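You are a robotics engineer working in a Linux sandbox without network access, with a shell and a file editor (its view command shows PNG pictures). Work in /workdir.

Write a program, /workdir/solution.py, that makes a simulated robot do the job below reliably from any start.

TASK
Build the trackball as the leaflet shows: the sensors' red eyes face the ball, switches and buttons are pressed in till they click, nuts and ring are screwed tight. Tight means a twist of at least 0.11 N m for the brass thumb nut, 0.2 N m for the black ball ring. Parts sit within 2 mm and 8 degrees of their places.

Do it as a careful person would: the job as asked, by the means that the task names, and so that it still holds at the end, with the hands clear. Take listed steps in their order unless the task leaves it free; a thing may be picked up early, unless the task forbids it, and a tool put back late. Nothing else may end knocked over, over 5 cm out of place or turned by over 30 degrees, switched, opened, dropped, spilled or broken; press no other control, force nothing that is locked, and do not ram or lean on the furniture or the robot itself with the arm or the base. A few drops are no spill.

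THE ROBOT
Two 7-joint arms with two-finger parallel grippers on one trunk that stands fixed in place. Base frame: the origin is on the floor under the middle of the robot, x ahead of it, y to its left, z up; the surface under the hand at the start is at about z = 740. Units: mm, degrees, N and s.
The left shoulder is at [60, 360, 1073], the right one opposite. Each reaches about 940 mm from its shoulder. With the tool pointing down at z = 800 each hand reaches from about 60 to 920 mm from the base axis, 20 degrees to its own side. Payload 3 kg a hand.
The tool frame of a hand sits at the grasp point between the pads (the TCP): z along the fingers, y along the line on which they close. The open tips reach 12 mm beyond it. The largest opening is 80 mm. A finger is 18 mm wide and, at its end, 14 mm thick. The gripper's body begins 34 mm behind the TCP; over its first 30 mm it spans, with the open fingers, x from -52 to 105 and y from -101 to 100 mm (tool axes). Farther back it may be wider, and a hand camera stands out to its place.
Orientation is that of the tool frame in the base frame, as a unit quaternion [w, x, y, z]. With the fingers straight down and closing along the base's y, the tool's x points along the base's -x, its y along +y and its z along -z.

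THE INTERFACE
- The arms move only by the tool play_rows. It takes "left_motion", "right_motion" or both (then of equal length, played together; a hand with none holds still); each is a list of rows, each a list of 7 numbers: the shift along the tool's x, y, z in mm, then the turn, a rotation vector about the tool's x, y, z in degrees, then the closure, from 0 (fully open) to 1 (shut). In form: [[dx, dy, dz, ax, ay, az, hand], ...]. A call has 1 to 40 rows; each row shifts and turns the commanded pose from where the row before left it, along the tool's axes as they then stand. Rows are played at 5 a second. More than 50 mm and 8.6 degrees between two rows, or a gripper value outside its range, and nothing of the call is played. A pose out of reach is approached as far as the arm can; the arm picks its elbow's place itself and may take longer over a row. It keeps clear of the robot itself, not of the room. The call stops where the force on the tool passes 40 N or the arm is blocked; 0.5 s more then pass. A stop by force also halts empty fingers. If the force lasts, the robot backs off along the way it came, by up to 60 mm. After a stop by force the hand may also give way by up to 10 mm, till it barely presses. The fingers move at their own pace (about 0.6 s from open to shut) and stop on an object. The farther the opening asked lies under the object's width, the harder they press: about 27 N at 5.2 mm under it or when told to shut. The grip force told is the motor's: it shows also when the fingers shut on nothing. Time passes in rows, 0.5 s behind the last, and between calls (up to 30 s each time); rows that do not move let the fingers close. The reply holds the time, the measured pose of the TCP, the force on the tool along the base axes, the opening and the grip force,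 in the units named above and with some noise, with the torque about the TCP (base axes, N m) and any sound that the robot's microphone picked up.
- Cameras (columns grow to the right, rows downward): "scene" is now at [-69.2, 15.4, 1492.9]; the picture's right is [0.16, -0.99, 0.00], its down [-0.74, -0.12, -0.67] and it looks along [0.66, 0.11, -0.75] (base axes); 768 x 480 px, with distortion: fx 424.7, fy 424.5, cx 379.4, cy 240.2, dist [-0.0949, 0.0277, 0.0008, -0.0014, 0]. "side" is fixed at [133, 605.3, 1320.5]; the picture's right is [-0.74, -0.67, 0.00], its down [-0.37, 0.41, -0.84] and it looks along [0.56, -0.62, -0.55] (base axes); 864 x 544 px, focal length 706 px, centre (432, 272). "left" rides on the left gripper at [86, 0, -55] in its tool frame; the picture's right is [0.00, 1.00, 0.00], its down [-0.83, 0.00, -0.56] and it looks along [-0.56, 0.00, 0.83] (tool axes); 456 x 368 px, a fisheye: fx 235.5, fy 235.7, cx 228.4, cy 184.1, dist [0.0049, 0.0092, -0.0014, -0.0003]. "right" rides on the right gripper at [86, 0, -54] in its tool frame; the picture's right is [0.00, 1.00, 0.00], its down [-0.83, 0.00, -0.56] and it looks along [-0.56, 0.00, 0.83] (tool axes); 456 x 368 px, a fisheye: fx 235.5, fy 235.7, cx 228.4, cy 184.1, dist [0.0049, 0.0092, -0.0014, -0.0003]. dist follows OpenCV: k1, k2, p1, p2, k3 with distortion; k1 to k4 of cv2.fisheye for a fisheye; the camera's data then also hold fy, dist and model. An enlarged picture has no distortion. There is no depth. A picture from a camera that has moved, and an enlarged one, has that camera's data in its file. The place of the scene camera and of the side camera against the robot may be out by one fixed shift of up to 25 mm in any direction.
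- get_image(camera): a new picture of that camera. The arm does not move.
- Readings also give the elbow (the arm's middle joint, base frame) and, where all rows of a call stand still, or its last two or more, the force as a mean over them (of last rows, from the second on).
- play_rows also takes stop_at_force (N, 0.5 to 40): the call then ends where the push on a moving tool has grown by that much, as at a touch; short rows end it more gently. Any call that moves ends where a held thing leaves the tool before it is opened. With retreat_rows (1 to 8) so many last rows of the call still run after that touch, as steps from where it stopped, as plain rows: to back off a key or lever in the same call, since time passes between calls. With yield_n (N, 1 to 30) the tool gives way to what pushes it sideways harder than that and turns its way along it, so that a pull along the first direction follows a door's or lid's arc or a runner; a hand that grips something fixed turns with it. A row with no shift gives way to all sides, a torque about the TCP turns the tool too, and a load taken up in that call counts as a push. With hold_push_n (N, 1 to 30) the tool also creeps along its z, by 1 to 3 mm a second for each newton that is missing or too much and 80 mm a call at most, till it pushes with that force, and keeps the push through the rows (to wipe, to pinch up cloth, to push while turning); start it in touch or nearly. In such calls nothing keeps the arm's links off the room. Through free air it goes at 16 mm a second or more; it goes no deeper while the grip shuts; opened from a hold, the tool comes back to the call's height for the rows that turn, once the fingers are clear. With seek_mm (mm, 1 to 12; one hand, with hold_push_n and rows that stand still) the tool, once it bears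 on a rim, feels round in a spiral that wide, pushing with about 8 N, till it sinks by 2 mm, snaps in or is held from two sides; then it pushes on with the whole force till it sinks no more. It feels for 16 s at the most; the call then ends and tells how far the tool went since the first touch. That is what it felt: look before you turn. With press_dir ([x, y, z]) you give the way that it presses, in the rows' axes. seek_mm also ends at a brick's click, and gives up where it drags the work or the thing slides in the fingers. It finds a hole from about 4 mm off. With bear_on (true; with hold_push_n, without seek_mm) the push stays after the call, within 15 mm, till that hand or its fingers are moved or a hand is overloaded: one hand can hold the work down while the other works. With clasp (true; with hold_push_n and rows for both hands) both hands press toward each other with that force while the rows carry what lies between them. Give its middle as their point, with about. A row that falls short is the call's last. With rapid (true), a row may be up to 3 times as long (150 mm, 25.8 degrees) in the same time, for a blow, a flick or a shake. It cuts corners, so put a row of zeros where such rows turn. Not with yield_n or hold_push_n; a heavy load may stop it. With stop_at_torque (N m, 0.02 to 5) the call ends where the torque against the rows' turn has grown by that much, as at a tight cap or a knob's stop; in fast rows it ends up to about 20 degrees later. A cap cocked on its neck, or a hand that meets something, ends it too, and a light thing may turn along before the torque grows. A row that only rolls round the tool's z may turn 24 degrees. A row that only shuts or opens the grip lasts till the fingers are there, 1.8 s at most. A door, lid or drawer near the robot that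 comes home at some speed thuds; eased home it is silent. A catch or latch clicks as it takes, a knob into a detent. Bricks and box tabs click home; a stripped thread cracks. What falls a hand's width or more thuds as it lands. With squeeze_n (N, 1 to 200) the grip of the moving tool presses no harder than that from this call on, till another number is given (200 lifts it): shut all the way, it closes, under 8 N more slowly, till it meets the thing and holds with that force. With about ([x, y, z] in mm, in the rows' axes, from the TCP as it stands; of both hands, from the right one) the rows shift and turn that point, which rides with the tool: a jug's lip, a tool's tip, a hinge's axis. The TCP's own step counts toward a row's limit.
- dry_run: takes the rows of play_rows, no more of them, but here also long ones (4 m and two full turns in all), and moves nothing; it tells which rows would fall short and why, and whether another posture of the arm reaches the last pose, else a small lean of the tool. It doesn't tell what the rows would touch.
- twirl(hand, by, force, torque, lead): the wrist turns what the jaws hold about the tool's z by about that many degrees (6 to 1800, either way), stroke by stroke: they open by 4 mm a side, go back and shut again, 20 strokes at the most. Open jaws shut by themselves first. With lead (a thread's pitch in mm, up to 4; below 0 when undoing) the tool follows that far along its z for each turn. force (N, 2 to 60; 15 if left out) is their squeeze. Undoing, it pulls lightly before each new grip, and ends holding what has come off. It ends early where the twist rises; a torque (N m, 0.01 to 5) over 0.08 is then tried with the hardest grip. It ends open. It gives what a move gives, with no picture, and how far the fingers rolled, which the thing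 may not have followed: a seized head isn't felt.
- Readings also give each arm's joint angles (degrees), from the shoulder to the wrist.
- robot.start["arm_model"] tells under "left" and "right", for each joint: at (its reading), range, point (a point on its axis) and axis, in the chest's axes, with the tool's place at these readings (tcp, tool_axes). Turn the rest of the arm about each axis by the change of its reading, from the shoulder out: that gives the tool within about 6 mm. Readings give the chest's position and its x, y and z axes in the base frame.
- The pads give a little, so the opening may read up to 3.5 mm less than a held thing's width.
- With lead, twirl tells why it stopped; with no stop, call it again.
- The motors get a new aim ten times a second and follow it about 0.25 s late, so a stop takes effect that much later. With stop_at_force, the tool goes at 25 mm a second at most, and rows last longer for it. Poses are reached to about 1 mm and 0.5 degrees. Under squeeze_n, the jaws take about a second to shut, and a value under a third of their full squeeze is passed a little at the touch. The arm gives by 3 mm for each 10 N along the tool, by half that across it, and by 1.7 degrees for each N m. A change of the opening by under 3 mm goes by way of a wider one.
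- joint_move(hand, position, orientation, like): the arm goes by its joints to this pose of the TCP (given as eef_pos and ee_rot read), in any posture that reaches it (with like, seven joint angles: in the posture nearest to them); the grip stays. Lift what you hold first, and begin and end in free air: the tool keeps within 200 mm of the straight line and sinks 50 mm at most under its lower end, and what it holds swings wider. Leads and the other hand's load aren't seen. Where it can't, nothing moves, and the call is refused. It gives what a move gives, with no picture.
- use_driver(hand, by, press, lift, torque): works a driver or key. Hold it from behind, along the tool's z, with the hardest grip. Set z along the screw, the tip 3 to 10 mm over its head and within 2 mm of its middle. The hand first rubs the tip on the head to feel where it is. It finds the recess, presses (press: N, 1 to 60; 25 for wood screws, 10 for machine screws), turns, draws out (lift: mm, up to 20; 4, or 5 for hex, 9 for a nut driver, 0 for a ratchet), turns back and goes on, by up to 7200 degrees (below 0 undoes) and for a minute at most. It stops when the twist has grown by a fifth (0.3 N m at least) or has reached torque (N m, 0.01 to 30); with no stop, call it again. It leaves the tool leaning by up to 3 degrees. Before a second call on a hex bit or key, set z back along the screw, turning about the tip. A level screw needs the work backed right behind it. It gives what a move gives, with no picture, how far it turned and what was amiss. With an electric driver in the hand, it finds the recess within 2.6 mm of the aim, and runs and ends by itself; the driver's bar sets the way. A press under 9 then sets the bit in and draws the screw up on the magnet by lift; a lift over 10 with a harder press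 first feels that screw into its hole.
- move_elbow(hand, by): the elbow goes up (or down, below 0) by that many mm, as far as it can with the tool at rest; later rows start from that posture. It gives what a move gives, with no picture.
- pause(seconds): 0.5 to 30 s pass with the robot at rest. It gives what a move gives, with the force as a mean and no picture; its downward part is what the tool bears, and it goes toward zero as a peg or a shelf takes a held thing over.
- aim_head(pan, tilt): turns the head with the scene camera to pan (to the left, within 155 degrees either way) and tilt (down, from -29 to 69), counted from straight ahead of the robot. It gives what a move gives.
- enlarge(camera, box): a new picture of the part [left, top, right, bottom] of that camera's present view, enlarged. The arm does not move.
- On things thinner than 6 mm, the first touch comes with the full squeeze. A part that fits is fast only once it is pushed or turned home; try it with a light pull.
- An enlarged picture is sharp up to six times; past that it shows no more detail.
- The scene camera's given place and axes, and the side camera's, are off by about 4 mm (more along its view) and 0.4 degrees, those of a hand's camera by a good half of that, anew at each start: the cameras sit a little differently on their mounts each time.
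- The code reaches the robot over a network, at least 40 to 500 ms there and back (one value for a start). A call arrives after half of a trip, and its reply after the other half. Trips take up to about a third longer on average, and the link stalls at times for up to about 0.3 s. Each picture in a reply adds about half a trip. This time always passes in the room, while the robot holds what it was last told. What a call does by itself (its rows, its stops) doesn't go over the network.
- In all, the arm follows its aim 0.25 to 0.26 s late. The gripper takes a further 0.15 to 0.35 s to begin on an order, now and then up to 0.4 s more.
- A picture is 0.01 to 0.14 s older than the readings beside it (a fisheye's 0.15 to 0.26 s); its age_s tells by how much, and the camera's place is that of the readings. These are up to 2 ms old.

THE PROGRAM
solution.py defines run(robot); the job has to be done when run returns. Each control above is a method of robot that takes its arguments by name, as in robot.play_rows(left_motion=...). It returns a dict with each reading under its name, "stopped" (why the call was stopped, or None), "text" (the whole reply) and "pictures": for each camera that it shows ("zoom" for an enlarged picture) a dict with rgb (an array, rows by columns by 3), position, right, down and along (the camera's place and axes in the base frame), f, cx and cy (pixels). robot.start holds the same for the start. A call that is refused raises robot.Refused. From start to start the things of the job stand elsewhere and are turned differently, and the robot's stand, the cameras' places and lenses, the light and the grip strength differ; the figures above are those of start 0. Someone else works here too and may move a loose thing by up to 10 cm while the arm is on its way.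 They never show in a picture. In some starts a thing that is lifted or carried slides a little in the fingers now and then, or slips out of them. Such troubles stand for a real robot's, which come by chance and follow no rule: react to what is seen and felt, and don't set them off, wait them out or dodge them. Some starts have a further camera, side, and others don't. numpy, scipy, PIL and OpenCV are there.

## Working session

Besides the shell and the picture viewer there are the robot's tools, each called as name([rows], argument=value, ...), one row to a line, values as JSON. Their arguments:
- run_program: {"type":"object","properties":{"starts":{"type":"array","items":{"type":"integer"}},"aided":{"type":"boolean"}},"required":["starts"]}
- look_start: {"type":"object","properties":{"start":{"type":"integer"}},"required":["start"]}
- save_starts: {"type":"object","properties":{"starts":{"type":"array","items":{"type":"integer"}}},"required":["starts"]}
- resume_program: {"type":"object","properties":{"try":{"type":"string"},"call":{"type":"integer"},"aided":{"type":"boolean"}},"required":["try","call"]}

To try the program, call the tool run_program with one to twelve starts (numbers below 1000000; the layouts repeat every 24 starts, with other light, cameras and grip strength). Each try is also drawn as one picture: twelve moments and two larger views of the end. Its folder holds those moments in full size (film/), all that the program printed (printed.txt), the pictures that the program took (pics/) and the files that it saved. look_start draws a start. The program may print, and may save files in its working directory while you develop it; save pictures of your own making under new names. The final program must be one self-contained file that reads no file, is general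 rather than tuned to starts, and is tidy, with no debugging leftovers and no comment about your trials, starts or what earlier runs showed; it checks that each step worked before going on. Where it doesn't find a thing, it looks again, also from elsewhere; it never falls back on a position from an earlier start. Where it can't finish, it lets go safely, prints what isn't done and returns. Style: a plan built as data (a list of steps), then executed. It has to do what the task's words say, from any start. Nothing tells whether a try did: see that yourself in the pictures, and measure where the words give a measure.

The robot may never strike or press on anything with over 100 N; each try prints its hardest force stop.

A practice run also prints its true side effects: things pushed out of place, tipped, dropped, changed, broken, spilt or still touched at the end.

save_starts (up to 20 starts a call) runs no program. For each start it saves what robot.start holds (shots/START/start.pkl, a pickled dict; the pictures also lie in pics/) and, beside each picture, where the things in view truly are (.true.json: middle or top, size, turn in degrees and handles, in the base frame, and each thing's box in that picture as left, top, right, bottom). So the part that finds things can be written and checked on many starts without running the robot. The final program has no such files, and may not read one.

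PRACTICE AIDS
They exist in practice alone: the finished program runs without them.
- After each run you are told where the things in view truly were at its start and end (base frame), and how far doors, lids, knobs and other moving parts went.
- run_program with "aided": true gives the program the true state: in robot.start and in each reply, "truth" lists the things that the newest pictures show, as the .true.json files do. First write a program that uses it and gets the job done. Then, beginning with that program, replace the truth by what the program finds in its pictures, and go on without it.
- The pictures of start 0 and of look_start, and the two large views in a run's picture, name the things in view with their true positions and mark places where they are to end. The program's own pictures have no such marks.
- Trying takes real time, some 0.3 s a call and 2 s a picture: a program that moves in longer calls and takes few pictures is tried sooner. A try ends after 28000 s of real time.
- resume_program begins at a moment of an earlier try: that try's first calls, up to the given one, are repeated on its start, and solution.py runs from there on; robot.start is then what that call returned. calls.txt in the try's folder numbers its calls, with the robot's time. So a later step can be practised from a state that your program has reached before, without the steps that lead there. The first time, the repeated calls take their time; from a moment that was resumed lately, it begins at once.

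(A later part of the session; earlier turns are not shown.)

run_program(starts=[36,37,38,39,40,41,42,43,44,45,46,47])

```text
start 36: the program ran to its end; ended at 1787 s after 774 calls; force stops 0; side effects: none; picture: runs/034_start36/film.png
truly, at the start (base frame, mm): steel roller middle [618.0, 38.0, 759.0], turned -90.0 degrees; steel roller middle [666.0, 38.0, 759.0], turned -90.0 degrees; steel roller middle [714.0, 38.0, 759.0], turned -90.0 degrees; blue sensor middle [584.0, 4.0, 757.0], turned -124.0 degrees; blue sensor middle [816.0, 114.0, 751.0], turned 155.0 degrees; grey scroll wheel middle [782.0, 38.0, 763.0], turned -90.0 degrees; trackball cover middle [645.0, -240.0, 762.0], turned -5.0 degrees; yellow ball middle [823.0, 140.0, 769.0], turned 44.0 degrees; teal click switch middle [520.0, 29.0, 749.0], turned -38.0 degrees; teal click switch middle [546.0, -55.0, 749.0], turned -113.0 degrees; brass thumb nut middle [840.0, -50.0, 756.0], turned -50.0 degrees; brass thumb nut middle [562.0, -153.0, 749.0], turned -27.0 degrees; brass thumb nut middle [850.0, -143.0, 756.0], turned 154.0 degrees; black ball ring middle [810.0, -266.0, 752.0], turned -90.0 degrees; red button middle [463.0, 142.0, 749.0], turned 50.0 degrees; red button middle [623.0, 226.0, 749.0], turned 103.0 degrees
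truly, at the end (base frame, mm): steel roller middle [699.0, -97.0, 769.0], turned -31.0 degrees; steel roller middle [699.0, -61.0, 769.0], turned -151.0 degrees; steel roller middle [730.0, -80.0, 769.0], turned -91.0 degrees; blue sensor middle [728.0, -48.0, 769.0], turned -30.0 degrees; blue sensor middle [727.0, -111.0, 769.0], turned -151.0 degrees; grey scroll wheel middle [650.0, -79.0, 776.0], turned -90.0 degrees; trackball cover middle [683.0, -79.0, 774.0], turned -91.0 degrees; yellow ball middle [709.0, -79.0, 786.0], turned 44.0 degrees; teal click switch middle [650.0, -49.0, 768.0], turned -91.0 degrees; teal click switch middle [649.0, -109.0, 768.0], turned -91.0 degrees; brass thumb nut middle [750.0, -42.0, 794.0], turned 102.0 degrees; brass thumb nut middle [616.0, -78.0, 794.0], turned 75.0 degrees; brass thumb nut middle [749.0, -118.0, 794.0], turned 106.0 degrees; black ball ring middle [709.0, -80.0, 790.0], turned -121.0 degrees; red button middle [649.0, -49.0, 786.0], turned 73.0 degrees; red button middle [648.0, -109.0, 786.0], turned 97.0 degrees
The trackball is built.

start 37: the program ran to its end; ended at 1318 s after 688 calls; force stops 0; side effects: none; picture: runs/034_start37/film.png
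truly, at the start (base frame, mm): steel roller middle [568.0, 188.0, 759.0], turned -90.0 degrees; steel roller middle [616.0, 188.0, 759.0], turned -90.0 degrees; steel roller middle [664.0, 188.0, 759.0], turned -90.0 degrees; blue sensor middle [733.0, -44.0, 757.0], turned 100.0 degrees; blue sensor middle [731.0, -4.0, 757.0], turned -120.0 degrees; grey scroll wheel middle [732.0, 188.0, 763.0], turned -90.0 degrees; trackball cover middle [559.0, -110.0, 762.0], turned 61.0 degrees; yellow ball middle [497.0, 335.0, 762.0], turned -170.0 degrees; teal click switch middle [649.0, 319.0, 755.0], turned -131.0 degrees; teal click switch middle [657.0, 375.0, 749.0], turned 67.0 degrees; brass thumb nut middle [758.0, 69.0, 756.0], turned -2.0 degrees; brass thumb nut middle [682.0, -16.0, 756.0], turned 23.0 degrees; brass thumb nut middle [779.0, 31.0, 756.0], turned 16.0 degrees; black ball ring middle [761.0, -131.0, 752.0], turned -143.0 degrees; red button middle [513.0, 170.0, 753.0], turned 95.0 degrees; red button middle [475.0, 231.0, 749.0], turned -126.0 degrees
truly, at the end (base frame, mm): steel roller middle [644.0, 50.0, 769.0], turned -32.0 degrees; steel roller middle [646.0, 87.0, 769.0], turned -152.0 degrees; steel roller middle [677.0, 67.0, 769.0], turned -92.0 degrees; blue sensor middle [673.0, 36.0, 769.0], turned -152.0 degrees; blue sensor middle [675.0, 100.0, 769.0], turned -32.0 degrees; grey scroll wheel middle [596.0, 69.0, 776.0], turned -92.0 degrees; trackball cover middle [630.0, 68.0, 774.0], turned -92.0 degrees; yellow ball middle [656.0, 68.0, 786.0], turned 173.0 degrees; teal click switch middle [597.0, 100.0, 768.0], turned -92.0 degrees; teal click switch middle [595.0, 40.0, 768.0], turned -92.0 degrees; brass thumb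 nut middle [697.0, 105.0, 794.0], turned 58.0 degrees; brass thumb nut middle [563.0, 70.0, 794.0], turned -3.0 degrees; brass thumb nut middle [695.0, 29.0, 794.0], turned -133.0 degrees; black ball ring middle [656.0, 68.0, 790.0], turned -168.0 degrees; red button middle [597.0, 99.0, 786.0], turned 170.0 degrees; red button middle [596.0, 39.0, 786.0], turned -127.0 degrees
thumb nut 2: the nut is no longer where it was
The trackball is built.

start 38: the program ran to its end; ended at 1441 s after 719 calls; force stops 0; side effects: none; picture: runs/034_start38/film.png
truly, at the start (base frame, mm): steel roller middle [618.0, 88.0, 759.0], turned -90.0 degrees; steel roller middle [666.0, 88.0, 759.0], turned -90.0 degrees; steel roller middle [714.0, 88.0, 759.0], turned -90.0 degrees; blue sensor middle [587.0, 81.0, 757.0], turned -5.0 degrees; blue sensor middle [680.0, 211.0, 757.0], turned -60.0 degrees; grey scroll wheel middle [782.0, 88.0, 763.0], turned -90.0 degrees; trackball cover middle [603.0, -196.0, 762.0], turned 111.0 degrees; yellow ball middle [829.0, -13.0, 769.0], turned -140.0 degrees; teal click switch middle [494.0, 216.0, 749.0], turned -58.0 degrees; teal click switch middle [758.0, 125.0, 755.0], turned 6.0 degrees; brass thumb nut middle [833.0, 77.0, 756.0], turned -25.0 degrees; brass thumb nut middle [692.0, 131.0, 756.0], turned 125.0 degrees; brass thumb nut middle [828.0, -167.0, 756.0], turned -19.0 degrees; black ball ring middle [821.0, -257.0, 752.0], turned -109.0 degrees; red button middle [480.0, -41.0, 749.0], turned -121.0 degrees; red button middle [584.0, 314.0, 749.0], turned -3.0 degrees
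truly, at the end (base frame, mm): steel roller middle [700.0, -47.0, 769.0], turned 149.0 degrees; steel roller middle [701.0, -11.0, 769.0], turned -151.0 degrees; steel roller middle [732.0, -30.0, 769.0], turned -91.0 degrees; blue sensor middle [730.0, 2.0, 769.0], turned -31.0 degrees; blue sensor middle [729.0, -62.0, 769.0], turned -150.0 degrees; grey scroll wheel middle [652.0, -29.0, 776.0], turned -91.0 degrees; trackball cover middle [685.0, -29.0, 774.0], turned -91.0 degrees; yellow ball middle [711.0, -29.0, 786.0], turned 128.0 degrees; teal click switch middle [651.0, -59.0, 768.0], turned -91.0 degrees; teal click switch middle [651.0, 1.0, 768.0], turned -91.0 degrees; brass thumb nut middle [752.0, 8.0, 794.0], turned 144.0 degrees; brass thumb nut middle [618.0, -28.0, 794.0], turned 80.0 degrees; brass thumb nut middle [751.0, -68.0, 794.0], turned 149.0 degrees; black ball ring middle [711.0, -30.0, 790.0], turned -165.0 degrees; red button middle [652.0, 2.0, 786.0], turned -53.0 degrees; red button middle [651.0, -58.0, 786.0], turned -94.0 degrees
switch 2: the switch is no longer where it was
The trackball is built.

start 39: the program ran to its end; ended at 1361 s after 734 calls; force stops 0; side effects: none; picture: runs/034_start39/film.png
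truly, at the start (base frame, mm): steel roller middle [618.0, 138.0, 759.0], turned -90.0 degrees; steel roller middle [666.0, 138.0, 759.0], turned -90.0 degrees; steel roller middle [714.0, 138.0, 759.0], turned -90.0 degrees; blue sensor middle [841.0, 245.0, 757.0], turned 5.0 degrees; blue sensor middle [601.0, 256.0, 757.0], turned 5.0 degrees; grey scroll wheel middle [782.0, 138.0, 763.0], turned -90.0 degrees; trackball cover middle [631.0, -142.0, 762.0], turned 154.0 degrees; yellow ball middle [823.0, 83.0, 769.0], turned 136.0 degrees; teal click switch middle [564.0, 315.0, 745.0], turned 27.0 degrees; teal click switch middle [712.0, 268.0, 755.0], turned -62.0 degrees; brass thumb nut middle [772.0, -197.0, 756.0], turned -35.0 degrees; brass thumb nut middle [558.0, -5.0, 749.0], turned 164.0 degrees; brass thumb nut middle [732.0, -218.0, 756.0], turned -90.0 degrees; black ball ring middle [772.0, -120.0, 752.0], turned 147.0 degrees; red button middle [785.0, 319.0, 749.0], turned 126.0 degrees; red button middle [487.0, 205.0, 749.0], turned 91.0 degrees
truly, at the end (base frame, mm): steel roller middle [699.0, 3.0, 769.0], turned -30.0 degrees; steel roller middle [700.0, 39.0, 769.0], turned -150.0 degrees; steel roller middle [731.0, 21.0, 769.0], turned -90.0 degrees; blue sensor middle [729.0, 52.0, 769.0], turned -31.0 degrees; blue sensor middle [728.0, -11.0, 769.0], turned -151.0 degrees; grey scroll wheel middle [650.0, 21.0, 776.0], turned -91.0 degrees; trackball cover middle [684.0, 21.0, 774.0], turned -91.0 degrees; yellow ball middle [710.0, 21.0, 786.0], turned -150.0 degrees; teal click switch middle [650.0, -9.0, 768.0], turned -90.0 degrees; teal click switch middle [650.0, 51.0, 768.0], turned -91.0 degrees; brass thumb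 nut middle [750.0, 59.0, 794.0], turned 146.0 degrees; brass thumb nut middle [617.0, 22.0, 794.0], turned 14.0 degrees; brass thumb nut middle [750.0, -17.0, 794.0], turned 6.0 degrees; black ball ring middle [710.0, 21.0, 790.0], turned -166.0 degrees; red button middle [650.0, -8.0, 786.0], turned 131.0 degrees; red button middle [651.0, 52.0, 786.0], turned 95.0 degrees
The trackball is built.

start 40: the program ran to its end; ended at 606 s after 367 calls; force stops 0; side effects: none; picture: runs/034_start40/film.png
truly, at the start (base frame, mm): steel roller middle [568.0, 138.0, 759.0], turned -90.0 degrees; steel roller middle [616.0, 138.0, 759.0], turned -90.0 degrees; steel roller middle [664.0, 138.0, 759.0], turned -90.0 degrees; blue sensor middle [799.0, 166.0, 757.0], turned 33.0 degrees; blue sensor middle [795.0, -74.0, 757.0], turned 170.0 degrees; grey scroll wheel middle [732.0, 138.0, 763.0], turned -90.0 degrees; trackball cover middle [618.0, -130.0, 762.0], turned -90.0 degrees; yellow ball middle [535.0, 254.0, 769.0], turned -82.0 degrees; teal click switch middle [594.0, 317.0, 749.0], turned -88.0 degrees; teal click switch middle [767.0, 5.0, 755.0], turned 55.0 degrees; brass thumb nut middle [732.0, 174.0, 756.0], turned 10.0 degrees; brass thumb nut middle [602.0, -226.0, 756.0], turned 178.0 degrees; brass thumb nut middle [508.0, -28.0, 749.0], turned 155.0 degrees; black ball ring middle [760.0, -166.0, 752.0], turned -90.0 degrees; red button middle [705.0, 272.0, 756.0], turned -179.0 degrees; red button middle [499.0, 96.0, 749.0], turned 97.0 degrees
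truly, at the end (base frame, mm): steel roller middle [649.0, 3.0, 769.0], turned 150.0 degrees; steel roller middle [648.0, 39.0, 769.0], turned -150.0 degrees; steel roller middle [679.0, 21.0, 769.0], turned -90.0 degrees; blue sensor middle [677.0, -12.0, 769.0], turned -151.0 degrees; blue sensor middle [677.0, 52.0, 769.0], turned -30.0 degrees; grey scroll wheel middle [599.0, 20.0, 776.0], turned -90.0 degrees; trackball cover middle [618.0, -130.0, 762.0], turned -90.0 degrees; yellow ball middle [535.0, 254.0, 769.0], turned -82.0 degrees; teal click switch middle [594.0, 317.0, 749.0], turned -88.0 degrees; teal click switch middle [767.0, 5.0, 755.0], turned 55.0 degrees; brass thumb nut middle [732.0, 174.0, 756.0], turned 10.0 degrees; brass thumb nut middle [602.0, -226.0, 756.0], turned 178.0 degrees; brass thumb nut middle [508.0, -28.0, 749.0], turned 155.0 degrees; black ball ring middle [760.0, -166.0, 752.0], turned -90.0 degrees; red button middle [705.0, 272.0, 756.0], turned -179.0 degrees; red button middle [499.0, 96.0, 749.0], turned 97.0 degrees
switch 1: the left hand fell short of its aim
switch 1: the left hand fell short of its aim
switch 1: the left hand fell short of its aim
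switch 1: the left hand fell short of its aim
switch 1: the left hand fell short of its aim
switch 1: the left hand fell short of its aim
switch 1: the left hand fell short of its aim
switch 1: the left hand fell short of its aim
switch 1: the left hand fell short of its aim
Not done: switch 1, switch 2, look over the inside, cover, thumb nut 1, thumb nut 2, thumb nut 3, ball, ball ring, button 1, button 2, look over the trackball

start 41: the program ran to its end; ended at 1196 s after 679 calls; force stops 0; side effects: none; picture: runs/034_start41/film.png
truly, at the start (base frame, mm): steel roller middle [568.0, 88.0, 759.0], turned -90.0 degrees; steel roller middle [616.0, 88.0, 759.0], turned -90.0 degrees; steel roller middle [664.0, 88.0, 759.0], turned -90.0 degrees; blue sensor middle [687.0, 206.0, 757.0], turned -136.0 degrees; blue sensor middle [781.0, -138.0, 757.0], turned 103.0 degrees; grey scroll wheel middle [732.0, 88.0, 763.0], turned -90.0 degrees; trackball cover middle [618.0, -180.0, 762.0], turned -90.0 degrees; yellow ball middle [534.0, 172.0, 769.0], turned 43.0 degrees; teal click switch middle [512.0, -169.0, 752.0], turned -142.0 degrees; teal click switch middle [801.0, 6.0, 755.0], turned 87.0 degrees; brass thumb nut middle [775.0, 85.0, 756.0], turned 78.0 degrees; brass thumb nut middle [488.0, -84.0, 749.0], turned -18.0 degrees; brass thumb nut middle [661.0, -281.0, 756.0], turned -96.0 degrees; black ball ring middle [746.0, -259.0, 752.0], turned -5.0 degrees; red button middle [464.0, -51.0, 749.0], turned 65.0 degrees; red button middle [470.0, 292.0, 749.0], turned 154.0 degrees
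truly, at the end (base frame, mm): steel roller middle [643.0, -48.0, 769.0], turned 146.0 degrees; steel roller middle [646.0, -12.0, 769.0], turned 26.0 degrees; steel roller middle [676.0, -32.0, 769.0], turned -94.0 degrees; blue sensor middle [676.0, -1.0, 769.0], turned -34.0 degrees; blue sensor middle [671.0, -65.0, 769.0], turned -154.0 degrees; grey scroll wheel middle [596.0, -27.0, 776.0], turned -94.0 degrees; trackball cover middle [629.0, -30.0, 774.0], turned -94.0 degrees; yellow ball middle [655.0, -31.0, 786.0], turned 24.0 degrees; teal click switch middle [598.0, 3.0, 768.0], turned -93.0 degrees; teal click switch middle [593.0, -57.0, 768.0], turned 86.0 degrees; brass thumb nut middle [698.0, 4.0, 794.0], turned 143.0 degrees; brass thumb nut middle [562.0, -25.0, 794.0], turned 27.0 degrees; brass thumb nut middle [692.0, -72.0, 794.0], turned 148.0 degrees; black ball ring middle [655.0, -32.0, 790.0], turned -80.0 degrees; red button middle [597.0, 2.0, 786.0], turned -3.0 degrees; red button middle [593.0, -57.0, 786.0], turned 50.0 degrees
The trackball is built.

start 42: the program ran to its end; ended at 1171 s after 618 calls; force stops 0; side effects: none; picture: runs/034_start42/film.png
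truly, at the start (base frame, mm): steel roller middle [568.0, 238.0, 759.0], turned -90.0 degrees; steel roller middle [616.0, 238.0, 759.0], turned -90.0 degrees; steel roller middle [664.0, 238.0, 759.0], turned -90.0 degrees; blue sensor middle [661.0, 460.0, 750.0], turned 69.0 degrees; blue sensor middle [788.0, 251.0, 757.0], turned -24.0 degrees; grey scroll wheel middle [732.0, 238.0, 763.0], turned -90.0 degrees; trackball cover middle [565.0, -25.0, 762.0], turned 95.0 degrees; yellow ball middle [489.0, 243.0, 762.0], turned -9.0 degrees; teal click switch middle [752.0, 447.0, 749.0], turned -93.0 degrees; teal click switch middle [566.0, 379.0, 755.0], turned -65.0 degrees; brass thumb nut middle [765.0, 90.0, 756.0], turned -76.0 degrees; brass thumb nut middle [496.0, 100.0, 749.0], turned 73.0 degrees; brass thumb nut middle [658.0, -130.0, 756.0], turned -25.0 degrees; black ball ring middle [733.0, -32.0, 752.0], turned -18.0 degrees; red button middle [767.0, 191.0, 756.0], turned -44.0 degrees; red button middle [513.0, 410.0, 749.0], turned 11.0 degrees
truly, at the end (base frame, mm): steel roller middle [646.0, 104.0, 769.0], turned 150.0 degrees; steel roller middle [646.0, 140.0, 769.0], turned -150.0 degrees; steel roller middle [678.0, 121.0, 769.0], turned 90.0 degrees; blue sensor middle [675.0, 89.0, 769.0], turned -150.0 degrees; blue sensor middle [675.0, 154.0, 769.0], turned -30.0 degrees; grey scroll wheel middle [597.0, 121.0, 776.0], turned -90.0 degrees; trackball cover middle [630.0, 122.0, 774.0], turned -90.0 degrees; yellow ball middle [657.0, 122.0, 786.0], turned -9.0 degrees; teal click switch middle [597.0, 92.0, 768.0], turned 90.0 degrees; teal click switch middle [597.0, 152.0, 768.0], turned -90.0 degrees; brass thumb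 nut middle [697.0, 160.0, 794.0], turned -7.0 degrees; brass thumb nut middle [564.0, 122.0, 794.0], turned 104.0 degrees; brass thumb nut middle [697.0, 84.0, 794.0], turned -160.0 degrees; black ball ring middle [656.0, 122.0, 790.0], turned 34.0 degrees; red button middle [597.0, 152.0, 786.0], turned -23.0 degrees; red button middle [596.0, 92.0, 786.0], turned -13.0 degrees
The trackball is built.

start 43: the program ran to its end; ended at 1191 s after 633 calls; force stops 0; side effects: none; picture: runs/034_start43/film.png
truly, at the start (base frame, mm): steel roller middle [568.0, 38.0, 759.0], turned -90.0 degrees; steel roller middle [616.0, 38.0, 759.0], turned -90.0 degrees; steel roller middle [664.0, 38.0, 759.0], turned -90.0 degrees; blue sensor middle [597.0, 182.0, 757.0], turned 4.0 degrees; blue sensor middle [733.0, -212.0, 757.0], turned 124.0 degrees; grey scroll wheel middle [732.0, 38.0, 763.0], turned -90.0 degrees; trackball cover middle [585.0, -239.0, 762.0], turned 176.0 degrees; yellow ball middle [684.0, 83.0, 769.0], turned -95.0 degrees; teal click switch middle [785.0, 69.0, 755.0], turned 69.0 degrees; teal click switch middle [688.0, 177.0, 755.0], turned 29.0 degrees; brass thumb nut middle [512.0, 66.0, 749.0], turned -77.0 degrees; brass thumb nut middle [784.0, -187.0, 756.0], turned 28.0 degrees; brass thumb nut middle [678.0, -328.0, 756.0], turned -57.0 degrees; black ball ring middle [759.0, -284.0, 752.0], turned -52.0 degrees; red button middle [494.0, 197.0, 749.0], turned 20.0 degrees; red button middle [468.0, 71.0, 749.0], turned 73.0 degrees
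truly, at the end (base frame, mm): steel roller middle [652.0, -97.0, 769.0], turned -31.0 degrees; steel roller middle [653.0, -60.0, 769.0], turned 29.0 degrees; steel roller middle [684.0, -79.0, 769.0], turned -91.0 degrees; blue sensor middle [681.0, -111.0, 769.0], turned -151.0 degrees; blue sensor middle [682.0, -47.0, 769.0], turned -31.0 degrees; grey scroll wheel middle [603.0, -78.0, 776.0], turned -91.0 degrees; trackball cover middle [637.0, -79.0, 774.0], turned -91.0 degrees; yellow ball middle [663.0, -79.0, 786.0], turned -112.0 degrees; teal click switch middle [604.0, -48.0, 768.0], turned -91.0 degrees; teal click switch middle [602.0, -108.0, 768.0], turned -91.0 degrees; brass thumb nut middle [570.0, -77.0, 794.0], turned -37.0 degrees; brass thumb nut middle [704.0, -42.0, 794.0], turned -134.0 degrees; brass thumb nut middle [702.0, -118.0, 794.0], turned 150.0 degrees; black ball ring middle [663.0, -79.0, 790.0], turned -93.0 degrees; red button middle [602.0, -108.0, 786.0], turned -59.0 degrees; red button middle [604.0, -48.0, 786.0], turned 132.0 degrees
The trackball is built.

start 44: the program ran to its end; ended at 1540 s after 703 calls; force stops 0; side effects: none; picture: runs/034_start44/film.png
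truly, at the start (base frame, mm): steel roller middle [568.0, 188.0, 759.0], turned -90.0 degrees; steel roller middle [616.0, 188.0, 759.0], turned -90.0 degrees; steel roller middle [664.0, 188.0, 759.0], turned -90.0 degrees; blue sensor middle [806.0, -173.0, 757.0], turned 60.0 degrees; blue sensor middle [498.0, 149.0, 749.0], turned 177.0 degrees; grey scroll wheel middle [732.0, 188.0, 763.0], turned -90.0 degrees; trackball cover middle [531.0, -83.0, 762.0], turned 168.0 degrees; yellow ball middle [504.0, 350.0, 762.0], turned -54.0 degrees; teal click switch middle [782.0, 188.0, 755.0], turned -62.0 degrees; teal click switch middle [526.0, 273.0, 755.0], turned 111.0 degrees; brass thumb nut middle [627.0, -90.0, 756.0], turned 22.0 degrees; brass thumb nut middle [734.0, -40.0, 756.0], turned -120.0 degrees; brass thumb nut middle [777.0, -40.0, 756.0], turned -35.0 degrees; black ball ring middle [681.0, -119.0, 752.0], turned 89.0 degrees; red button middle [504.0, 100.0, 749.0], turned 34.0 degrees; red button middle [713.0, 338.0, 759.0], turned -170.0 degrees
truly, at the end (base frame, mm): steel roller middle [650.0, 54.0, 769.0], turned -30.0 degrees; steel roller middle [650.0, 91.0, 769.0], turned -150.0 degrees; steel roller middle [682.0, 73.0, 769.0], turned -90.0 degrees; blue sensor middle [679.0, 41.0, 769.0], turned -150.0 degrees; blue sensor middle [679.0, 105.0, 769.0], turned -30.0 degrees; grey scroll wheel middle [601.0, 72.0, 776.0], turned -90.0 degrees; trackball cover middle [635.0, 72.0, 774.0], turned -89.0 degrees; yellow ball middle [661.0, 72.0, 786.0], turned -78.0 degrees; teal click switch middle [601.0, 42.0, 768.0], turned -91.0 degrees; teal click switch middle [600.0, 102.0, 768.0], turned 90.0 degrees; brass thumb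 nut middle [568.0, 72.0, 794.0], turned -108.0 degrees; brass thumb nut middle [700.0, 111.0, 794.0], turned 102.0 degrees; brass thumb nut middle [701.0, 35.0, 794.0], turned 49.0 degrees; black ball ring middle [661.0, 73.0, 790.0], turned 159.0 degrees; red button middle [601.0, 102.0, 786.0], turned 66.0 degrees; red button middle [601.0, 42.0, 786.0], turned 87.0 degrees
The trackball is built.

start 45: the program ran to its end; ended at 1498 s after 726 calls; force stops 0; side effects: none; picture: runs/034_start45/film.png
truly, at the start (base frame, mm): steel roller middle [618.0, 88.0, 759.0], turned -90.0 degrees; steel roller middle [666.0, 88.0, 759.0], turned -90.0 degrees; steel roller middle [714.0, 88.0, 759.0], turned -90.0 degrees; blue sensor middle [830.0, -26.0, 757.0], turned -139.0 degrees; blue sensor middle [534.0, -3.0, 750.0], turned 3.0 degrees; grey scroll wheel middle [782.0, 88.0, 763.0], turned -90.0 degrees; trackball cover middle [668.0, -180.0, 762.0], turned -90.0 degrees; yellow ball middle [770.0, 213.0, 769.0], turned -171.0 degrees; teal click switch middle [520.0, 88.0, 749.0], turned 132.0 degrees; teal click switch middle [562.0, 270.0, 749.0], turned 77.0 degrees; brass thumb nut middle [548.0, -59.0, 749.0], turned 36.0 degrees; brass thumb nut middle [791.0, -99.0, 756.0], turned -1.0 degrees; brass thumb nut middle [684.0, -274.0, 756.0], turned -114.0 degrees; black ball ring middle [828.0, -244.0, 752.0], turned 82.0 degrees; red button middle [549.0, 222.0, 754.0], turned 91.0 degrees; red button middle [516.0, 214.0, 749.0], turned -26.0 degrees
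truly, at the end (base frame, mm): steel roller middle [698.0, -48.0, 769.0], turned -30.0 degrees; steel roller middle [698.0, -11.0, 769.0], turned -150.0 degrees; steel roller middle [729.0, -30.0, 769.0], turned -90.0 degrees; blue sensor middle [727.0, -61.0, 769.0], turned -150.0 degrees; blue sensor middle [727.0, 2.0, 769.0], turned -30.0 degrees; grey scroll wheel middle [649.0, -29.0, 776.0], turned -90.0 degrees; trackball cover middle [682.0, -29.0, 774.0], turned -90.0 degrees; yellow ball middle [708.0, -30.0, 786.0], turned 174.0 degrees; teal click switch middle [648.0, 1.0, 768.0], turned 89.0 degrees; teal click switch middle [648.0, -59.0, 768.0], turned -91.0 degrees; brass thumb nut middle [615.0, -29.0, 794.0], turned 143.0 degrees; brass thumb nut middle [749.0, 8.0, 794.0], turned -141.0 degrees; brass thumb nut middle [748.0, -68.0, 794.0], turned 114.0 degrees; black ball ring middle [708.0, -29.0, 790.0], turned 54.0 degrees; red button middle [649.0, 1.0, 786.0], turned -32.0 degrees; red button middle [648.0, -59.0, 786.0], turned -139.0 degrees
thumb nut 1: a nut is not where it was seen
The trackball is built.

start 46: the program ran to its end; ended at 1450 s after 772 calls; force stops 0; side effects: none; picture: runs/034_start46/film.png
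truly, at the start (base frame, mm): steel roller middle [568.0, 38.0, 759.0], turned -90.0 degrees; steel roller middle [616.0, 38.0, 759.0], turned -90.0 degrees; steel roller middle [664.0, 38.0, 759.0], turned -90.0 degrees; blue sensor middle [516.0, 115.0, 748.0], turned 82.0 degrees; blue sensor middle [509.0, -206.0, 750.0], turned 57.0 degrees; grey scroll wheel middle [732.0, 38.0, 763.0], turned -90.0 degrees; trackball cover middle [618.0, -230.0, 762.0], turned -90.0 degrees; yellow ball middle [580.0, 159.0, 769.0], turned -104.0 degrees; teal click switch middle [797.0, 73.0, 755.0], turned 116.0 degrees; teal click switch middle [567.0, -4.0, 755.0], turned 78.0 degrees; brass thumb nut middle [675.0, 93.0, 756.0], turned 66.0 degrees; brass thumb nut middle [781.0, -1.0, 756.0], turned 129.0 degrees; brass thumb nut middle [563.0, -305.0, 756.0], turned -159.0 degrees; black ball ring middle [760.0, -266.0, 752.0], turned -90.0 degrees; red button middle [509.0, -43.0, 749.0], turned -126.0 degrees; red button middle [645.0, 259.0, 749.0], turned 37.0 degrees
truly, at the end (base frame, mm): steel roller middle [650.0, -100.0, 769.0], turned -29.0 degrees; steel roller middle [649.0, -63.0, 769.0], turned 31.0 degrees; steel roller middle [680.0, -81.0, 769.0], turned -89.0 degrees; blue sensor middle [679.0, -112.0, 769.0], turned -149.0 degrees; blue sensor middle [677.0, -49.0, 769.0], turned -29.0 degrees; grey scroll wheel middle [600.0, -83.0, 776.0], turned -88.0 degrees; trackball cover middle [634.0, -82.0, 774.0], turned -89.0 degrees; yellow ball middle [659.0, -81.0, 786.0], turned -118.0 degrees; teal click switch middle [600.0, -113.0, 768.0], turned 91.0 degrees; teal click switch middle [599.0, -53.0, 768.0], turned 91.0 degrees; brass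 thumb nut middle [566.0, -84.0, 794.0], turned 164.0 degrees; brass thumb nut middle [698.0, -42.0, 794.0], turned -36.0 degrees; brass thumb nut middle [700.0, -118.0, 794.0], turned 112.0 degrees; black ball ring middle [660.0, -82.0, 790.0], turned -101.0 degrees; red button middle [599.0, -53.0, 786.0], turned -85.0 degrees; red button middle [601.0, -113.0, 786.0], turned 10.0 degrees
sensor 2: the sensor is no longer where it was
The trackball is built.

start 47: the program ran to its end; ended at 1468 s after 688 calls; force stops 0; side effects: none; picture: runs/034_start47/film.png
truly, at the start (base frame, mm): steel roller middle [618.0, 88.0, 759.0], turned -90.0 degrees; steel roller middle [666.0, 88.0, 759.0], turned -90.0 degrees; steel roller middle [714.0, 88.0, 759.0], turned -90.0 degrees; blue sensor middle [547.0, -40.0, 749.0], turned 171.0 degrees; blue sensor middle [638.0, -255.0, 757.0], turned 20.0 degrees; grey scroll wheel middle [782.0, 88.0, 763.0], turned -90.0 degrees; trackball cover middle [668.0, -180.0, 762.0], turned -90.0 degrees; yellow ball middle [811.0, -44.0, 769.0], turned 173.0 degrees; teal click switch middle [535.0, 226.0, 749.0], turned -107.0 degrees; teal click switch middle [858.0, 232.0, 755.0], turned -46.0 degrees; brass thumb nut middle [760.0, 148.0, 756.0], turned 55.0 degrees; brass thumb nut middle [578.0, -88.0, 756.0], turned -99.0 degrees; brass thumb nut middle [558.0, 51.0, 749.0], turned 58.0 degrees; black ball ring middle [810.0, -216.0, 752.0], turned -90.0 degrees; red button middle [587.0, 202.0, 756.0], turned -157.0 degrees; red button middle [801.0, 228.0, 756.0], turned 138.0 degrees
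truly, at the end (base frame, mm): steel roller middle [701.0, -47.0, 769.0], turned -30.0 degrees; steel roller middle [701.0, -10.0, 769.0], turned -150.0 degrees; steel roller middle [732.0, -28.0, 769.0], turned -90.0 degrees; blue sensor middle [729.0, 4.0, 769.0], turned -30.0 degrees; blue sensor middle [730.0, -61.0, 769.0], turned -150.0 degrees; grey scroll wheel middle [651.0, -29.0, 776.0], turned -90.0 degrees; trackball cover middle [685.0, -30.0, 774.0], turned -90.0 degrees; yellow ball middle [711.0, -29.0, 786.0], turned 98.0 degrees; teal click switch middle [651.0, 1.0, 768.0], turned -90.0 degrees; teal click switch middle [651.0, -59.0, 768.0], turned 91.0 degrees; brass thumb nut middle [751.0, 10.0, 794.0], turned 71.0 degrees; brass thumb nut middle [618.0, -30.0, 794.0], turned 29.0 degrees; brass thumb nut middle [751.0, -66.0, 794.0], turned 83.0 degrees; black ball ring middle [711.0, -29.0, 790.0], turned -115.0 degrees; red button middle [651.0, 0.0, 786.0], turned -154.0 degrees; red button middle [651.0, -60.0, 786.0], turned 115.0 degrees
cover: the cover is no longer where it was
The trackball is built.
```

```bash
cd /workdir; ls runs/034_start40 runs/034_start40/film; ls runs/034_start40/pics | tail -5; tail -150 runs/034_start40/calls.txt | cut -c1-200
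```

```text
runs/034_start40:
calls.txt
film
film.png
pics
printed.txt
solution.py

runs/034_start40/film:
00_0s.png
01_40s.png
02_66s.png
03_91s.png
04_118s.png
05_152s.png
06_194s.png
07_249s.png
08_309s.png
09_393s.png
10_504s.png
11_606s.png
396_zoom.png
401_zoom.json
401_zoom.png
405_zoom.json
405_zoom.png
218 352.7 s enlarge
219 352.9 s enlarge
220 356.8 s play_rows
221 362.6 s play_rows
222 363.8 s play_rows
223 365.3 s play_rows
224 365.4 s enlarge
225 367.0 s move_elbow
226 369.1 s play_rows
227 369.9 s play_rows
228 370.8 s move_elbow
229 374.1 s play_rows
230 375.9 s move_elbow
231 380.2 s play_rows
232 380.3 s enlarge
233 380.4 s enlarge
234 380.6 s enlarge
235 380.7 s enlarge
236 381.1 s enlarge
237 381.3 s enlarge
238 381.4 s enlarge
239 381.6 s enlarge
240 392.6 s play_rows
241 395.5 s play_rows
242 396.3 s play_rows
243 397.2 s move_elbow
244 400.2 s play_rows
245 401.4 s play_rows
246 403.1 s move_elbow
247 406.9 s play_rows
248 407.0 s enlarge
249 407.1 s enlarge
250 407.3 s enlarge
251 407.5 s enlarge
252 407.9 s enlarge
253 408.0 s enlarge
254 408.1 s enlarge
255 408.3 s enlarge
256 420.1 s play_rows
257 421.3 s play_rows
258 422.9 s move_elbow
259 425.8 s play_rows
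260 426.6 s play_rows
261 427.5 s move_elbow
262 430.8 s play_rows
263 432.0 s play_rows
264 433.7 s move_elbow
265 437.6 s play_rows
266 438.8 s play_rows
267 438.8 s enlarge
268 439.0 s enlarge
269 439.1 s enlarge
270 439.3 s enlarge
271 439.7 s enlarge
272 439.9 s enlarge
273 440.0 s enlarge
274 440.2 s enlarge
275 450.6 s play_rows
276 452.1 s move_elbow
277 455.4 s play_rows
278 456.2 s play_rows
279 457.1 s move_elbow
280 460.2 s play_rows
281 461.4 s play_rows
282 463.2 s move_elbow
283 467.0 s play_rows
284 467.1 s enlarge
285 467.3 s enlarge
286 467.4 s enlarge
287 467.6 s enlarge
288 468.0 s enlarge
289 468.1 s enlarge
290 468.3 s enlarge
291 468.4 s enlarge
292 478.9 s play_rows
293 482.0 s play_rows
294 482.8 s play_rows
295 483.7 s move_elbow
296 486.7 s play_rows
297 488.4 s move_elbow
298 492.2 s play_rows
299 492.3 s enlarge
300 492.4 s enlarge
301 492.6 s enlarge
302 492.7 s enlarge
303 493.1 s enlarge
304 493.3 s enlarge
305 493.4 s enlarge
306 493.6 s enlarge
307 504.4 s play_rows
308 506.4 s move_elbow
309 509.5 s play_rows
310 510.3 s play_rows
311 511.2 s move_elbow
312 514.7 s play_rows
313 516.4 s move_elbow
314 520.2 s play_rows
315 520.3 s enlarge
316 520.5 s enlarge
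317 520.6 s enlarge
318 520.8 s enlarge
319 521.2 s enlarge
320 521.4 s enlarge
321 521.5 s enlarge
322 521.6 s enlarge
323 531.9 s play_rows
324 533.3 s move_elbow
325 536.7 s play_rows
326 537.5 s play_rows
327 538.4 s move_elbow
328 541.5 s play_rows
329 542.7 s play_rows
330 544.5 s move_elbow
331 548.4 s play_rows
332 548.5 s enlarge
333 548.6 s enlarge
334 548.7 s enlarge
335 548.9 s enlarge
336 549.3 s enlarge
337 549.4 s enlarge
338 549.6 s enlarge
339 549.7 s enlarge
340 559.7 s play_rows
341 562.5 s play_rows
342 563.3 s play_rows
343 564.2 s move_elbow
344 567.5 s play_rows
345 569.1 s move_elbow
346 572.9 s play_rows
347 573.0 s enlarge
348 573.2 s enlarge
349 573.3 s enlarge
350 573.5 s enlarge
351 573.8 s enlarge
352 574.0 s enlarge
353 574.1 s enlarge
354 574.2 s enlarge
355 583.6 s play_rows
356 585.2 s move_elbow
357 588.3 s play_rows
358 589.5 s play_rows
359 589.5 s enlarge
360 594.2 s play_rows
361 595.6 s move_elbow
362 595.7 s enlarge
363 599.5 s play_rows
364 600.3 s play_rows
365 601.3 s move_elbow
366 604.7 s play_rows
367 606.3 s move_elbow
```

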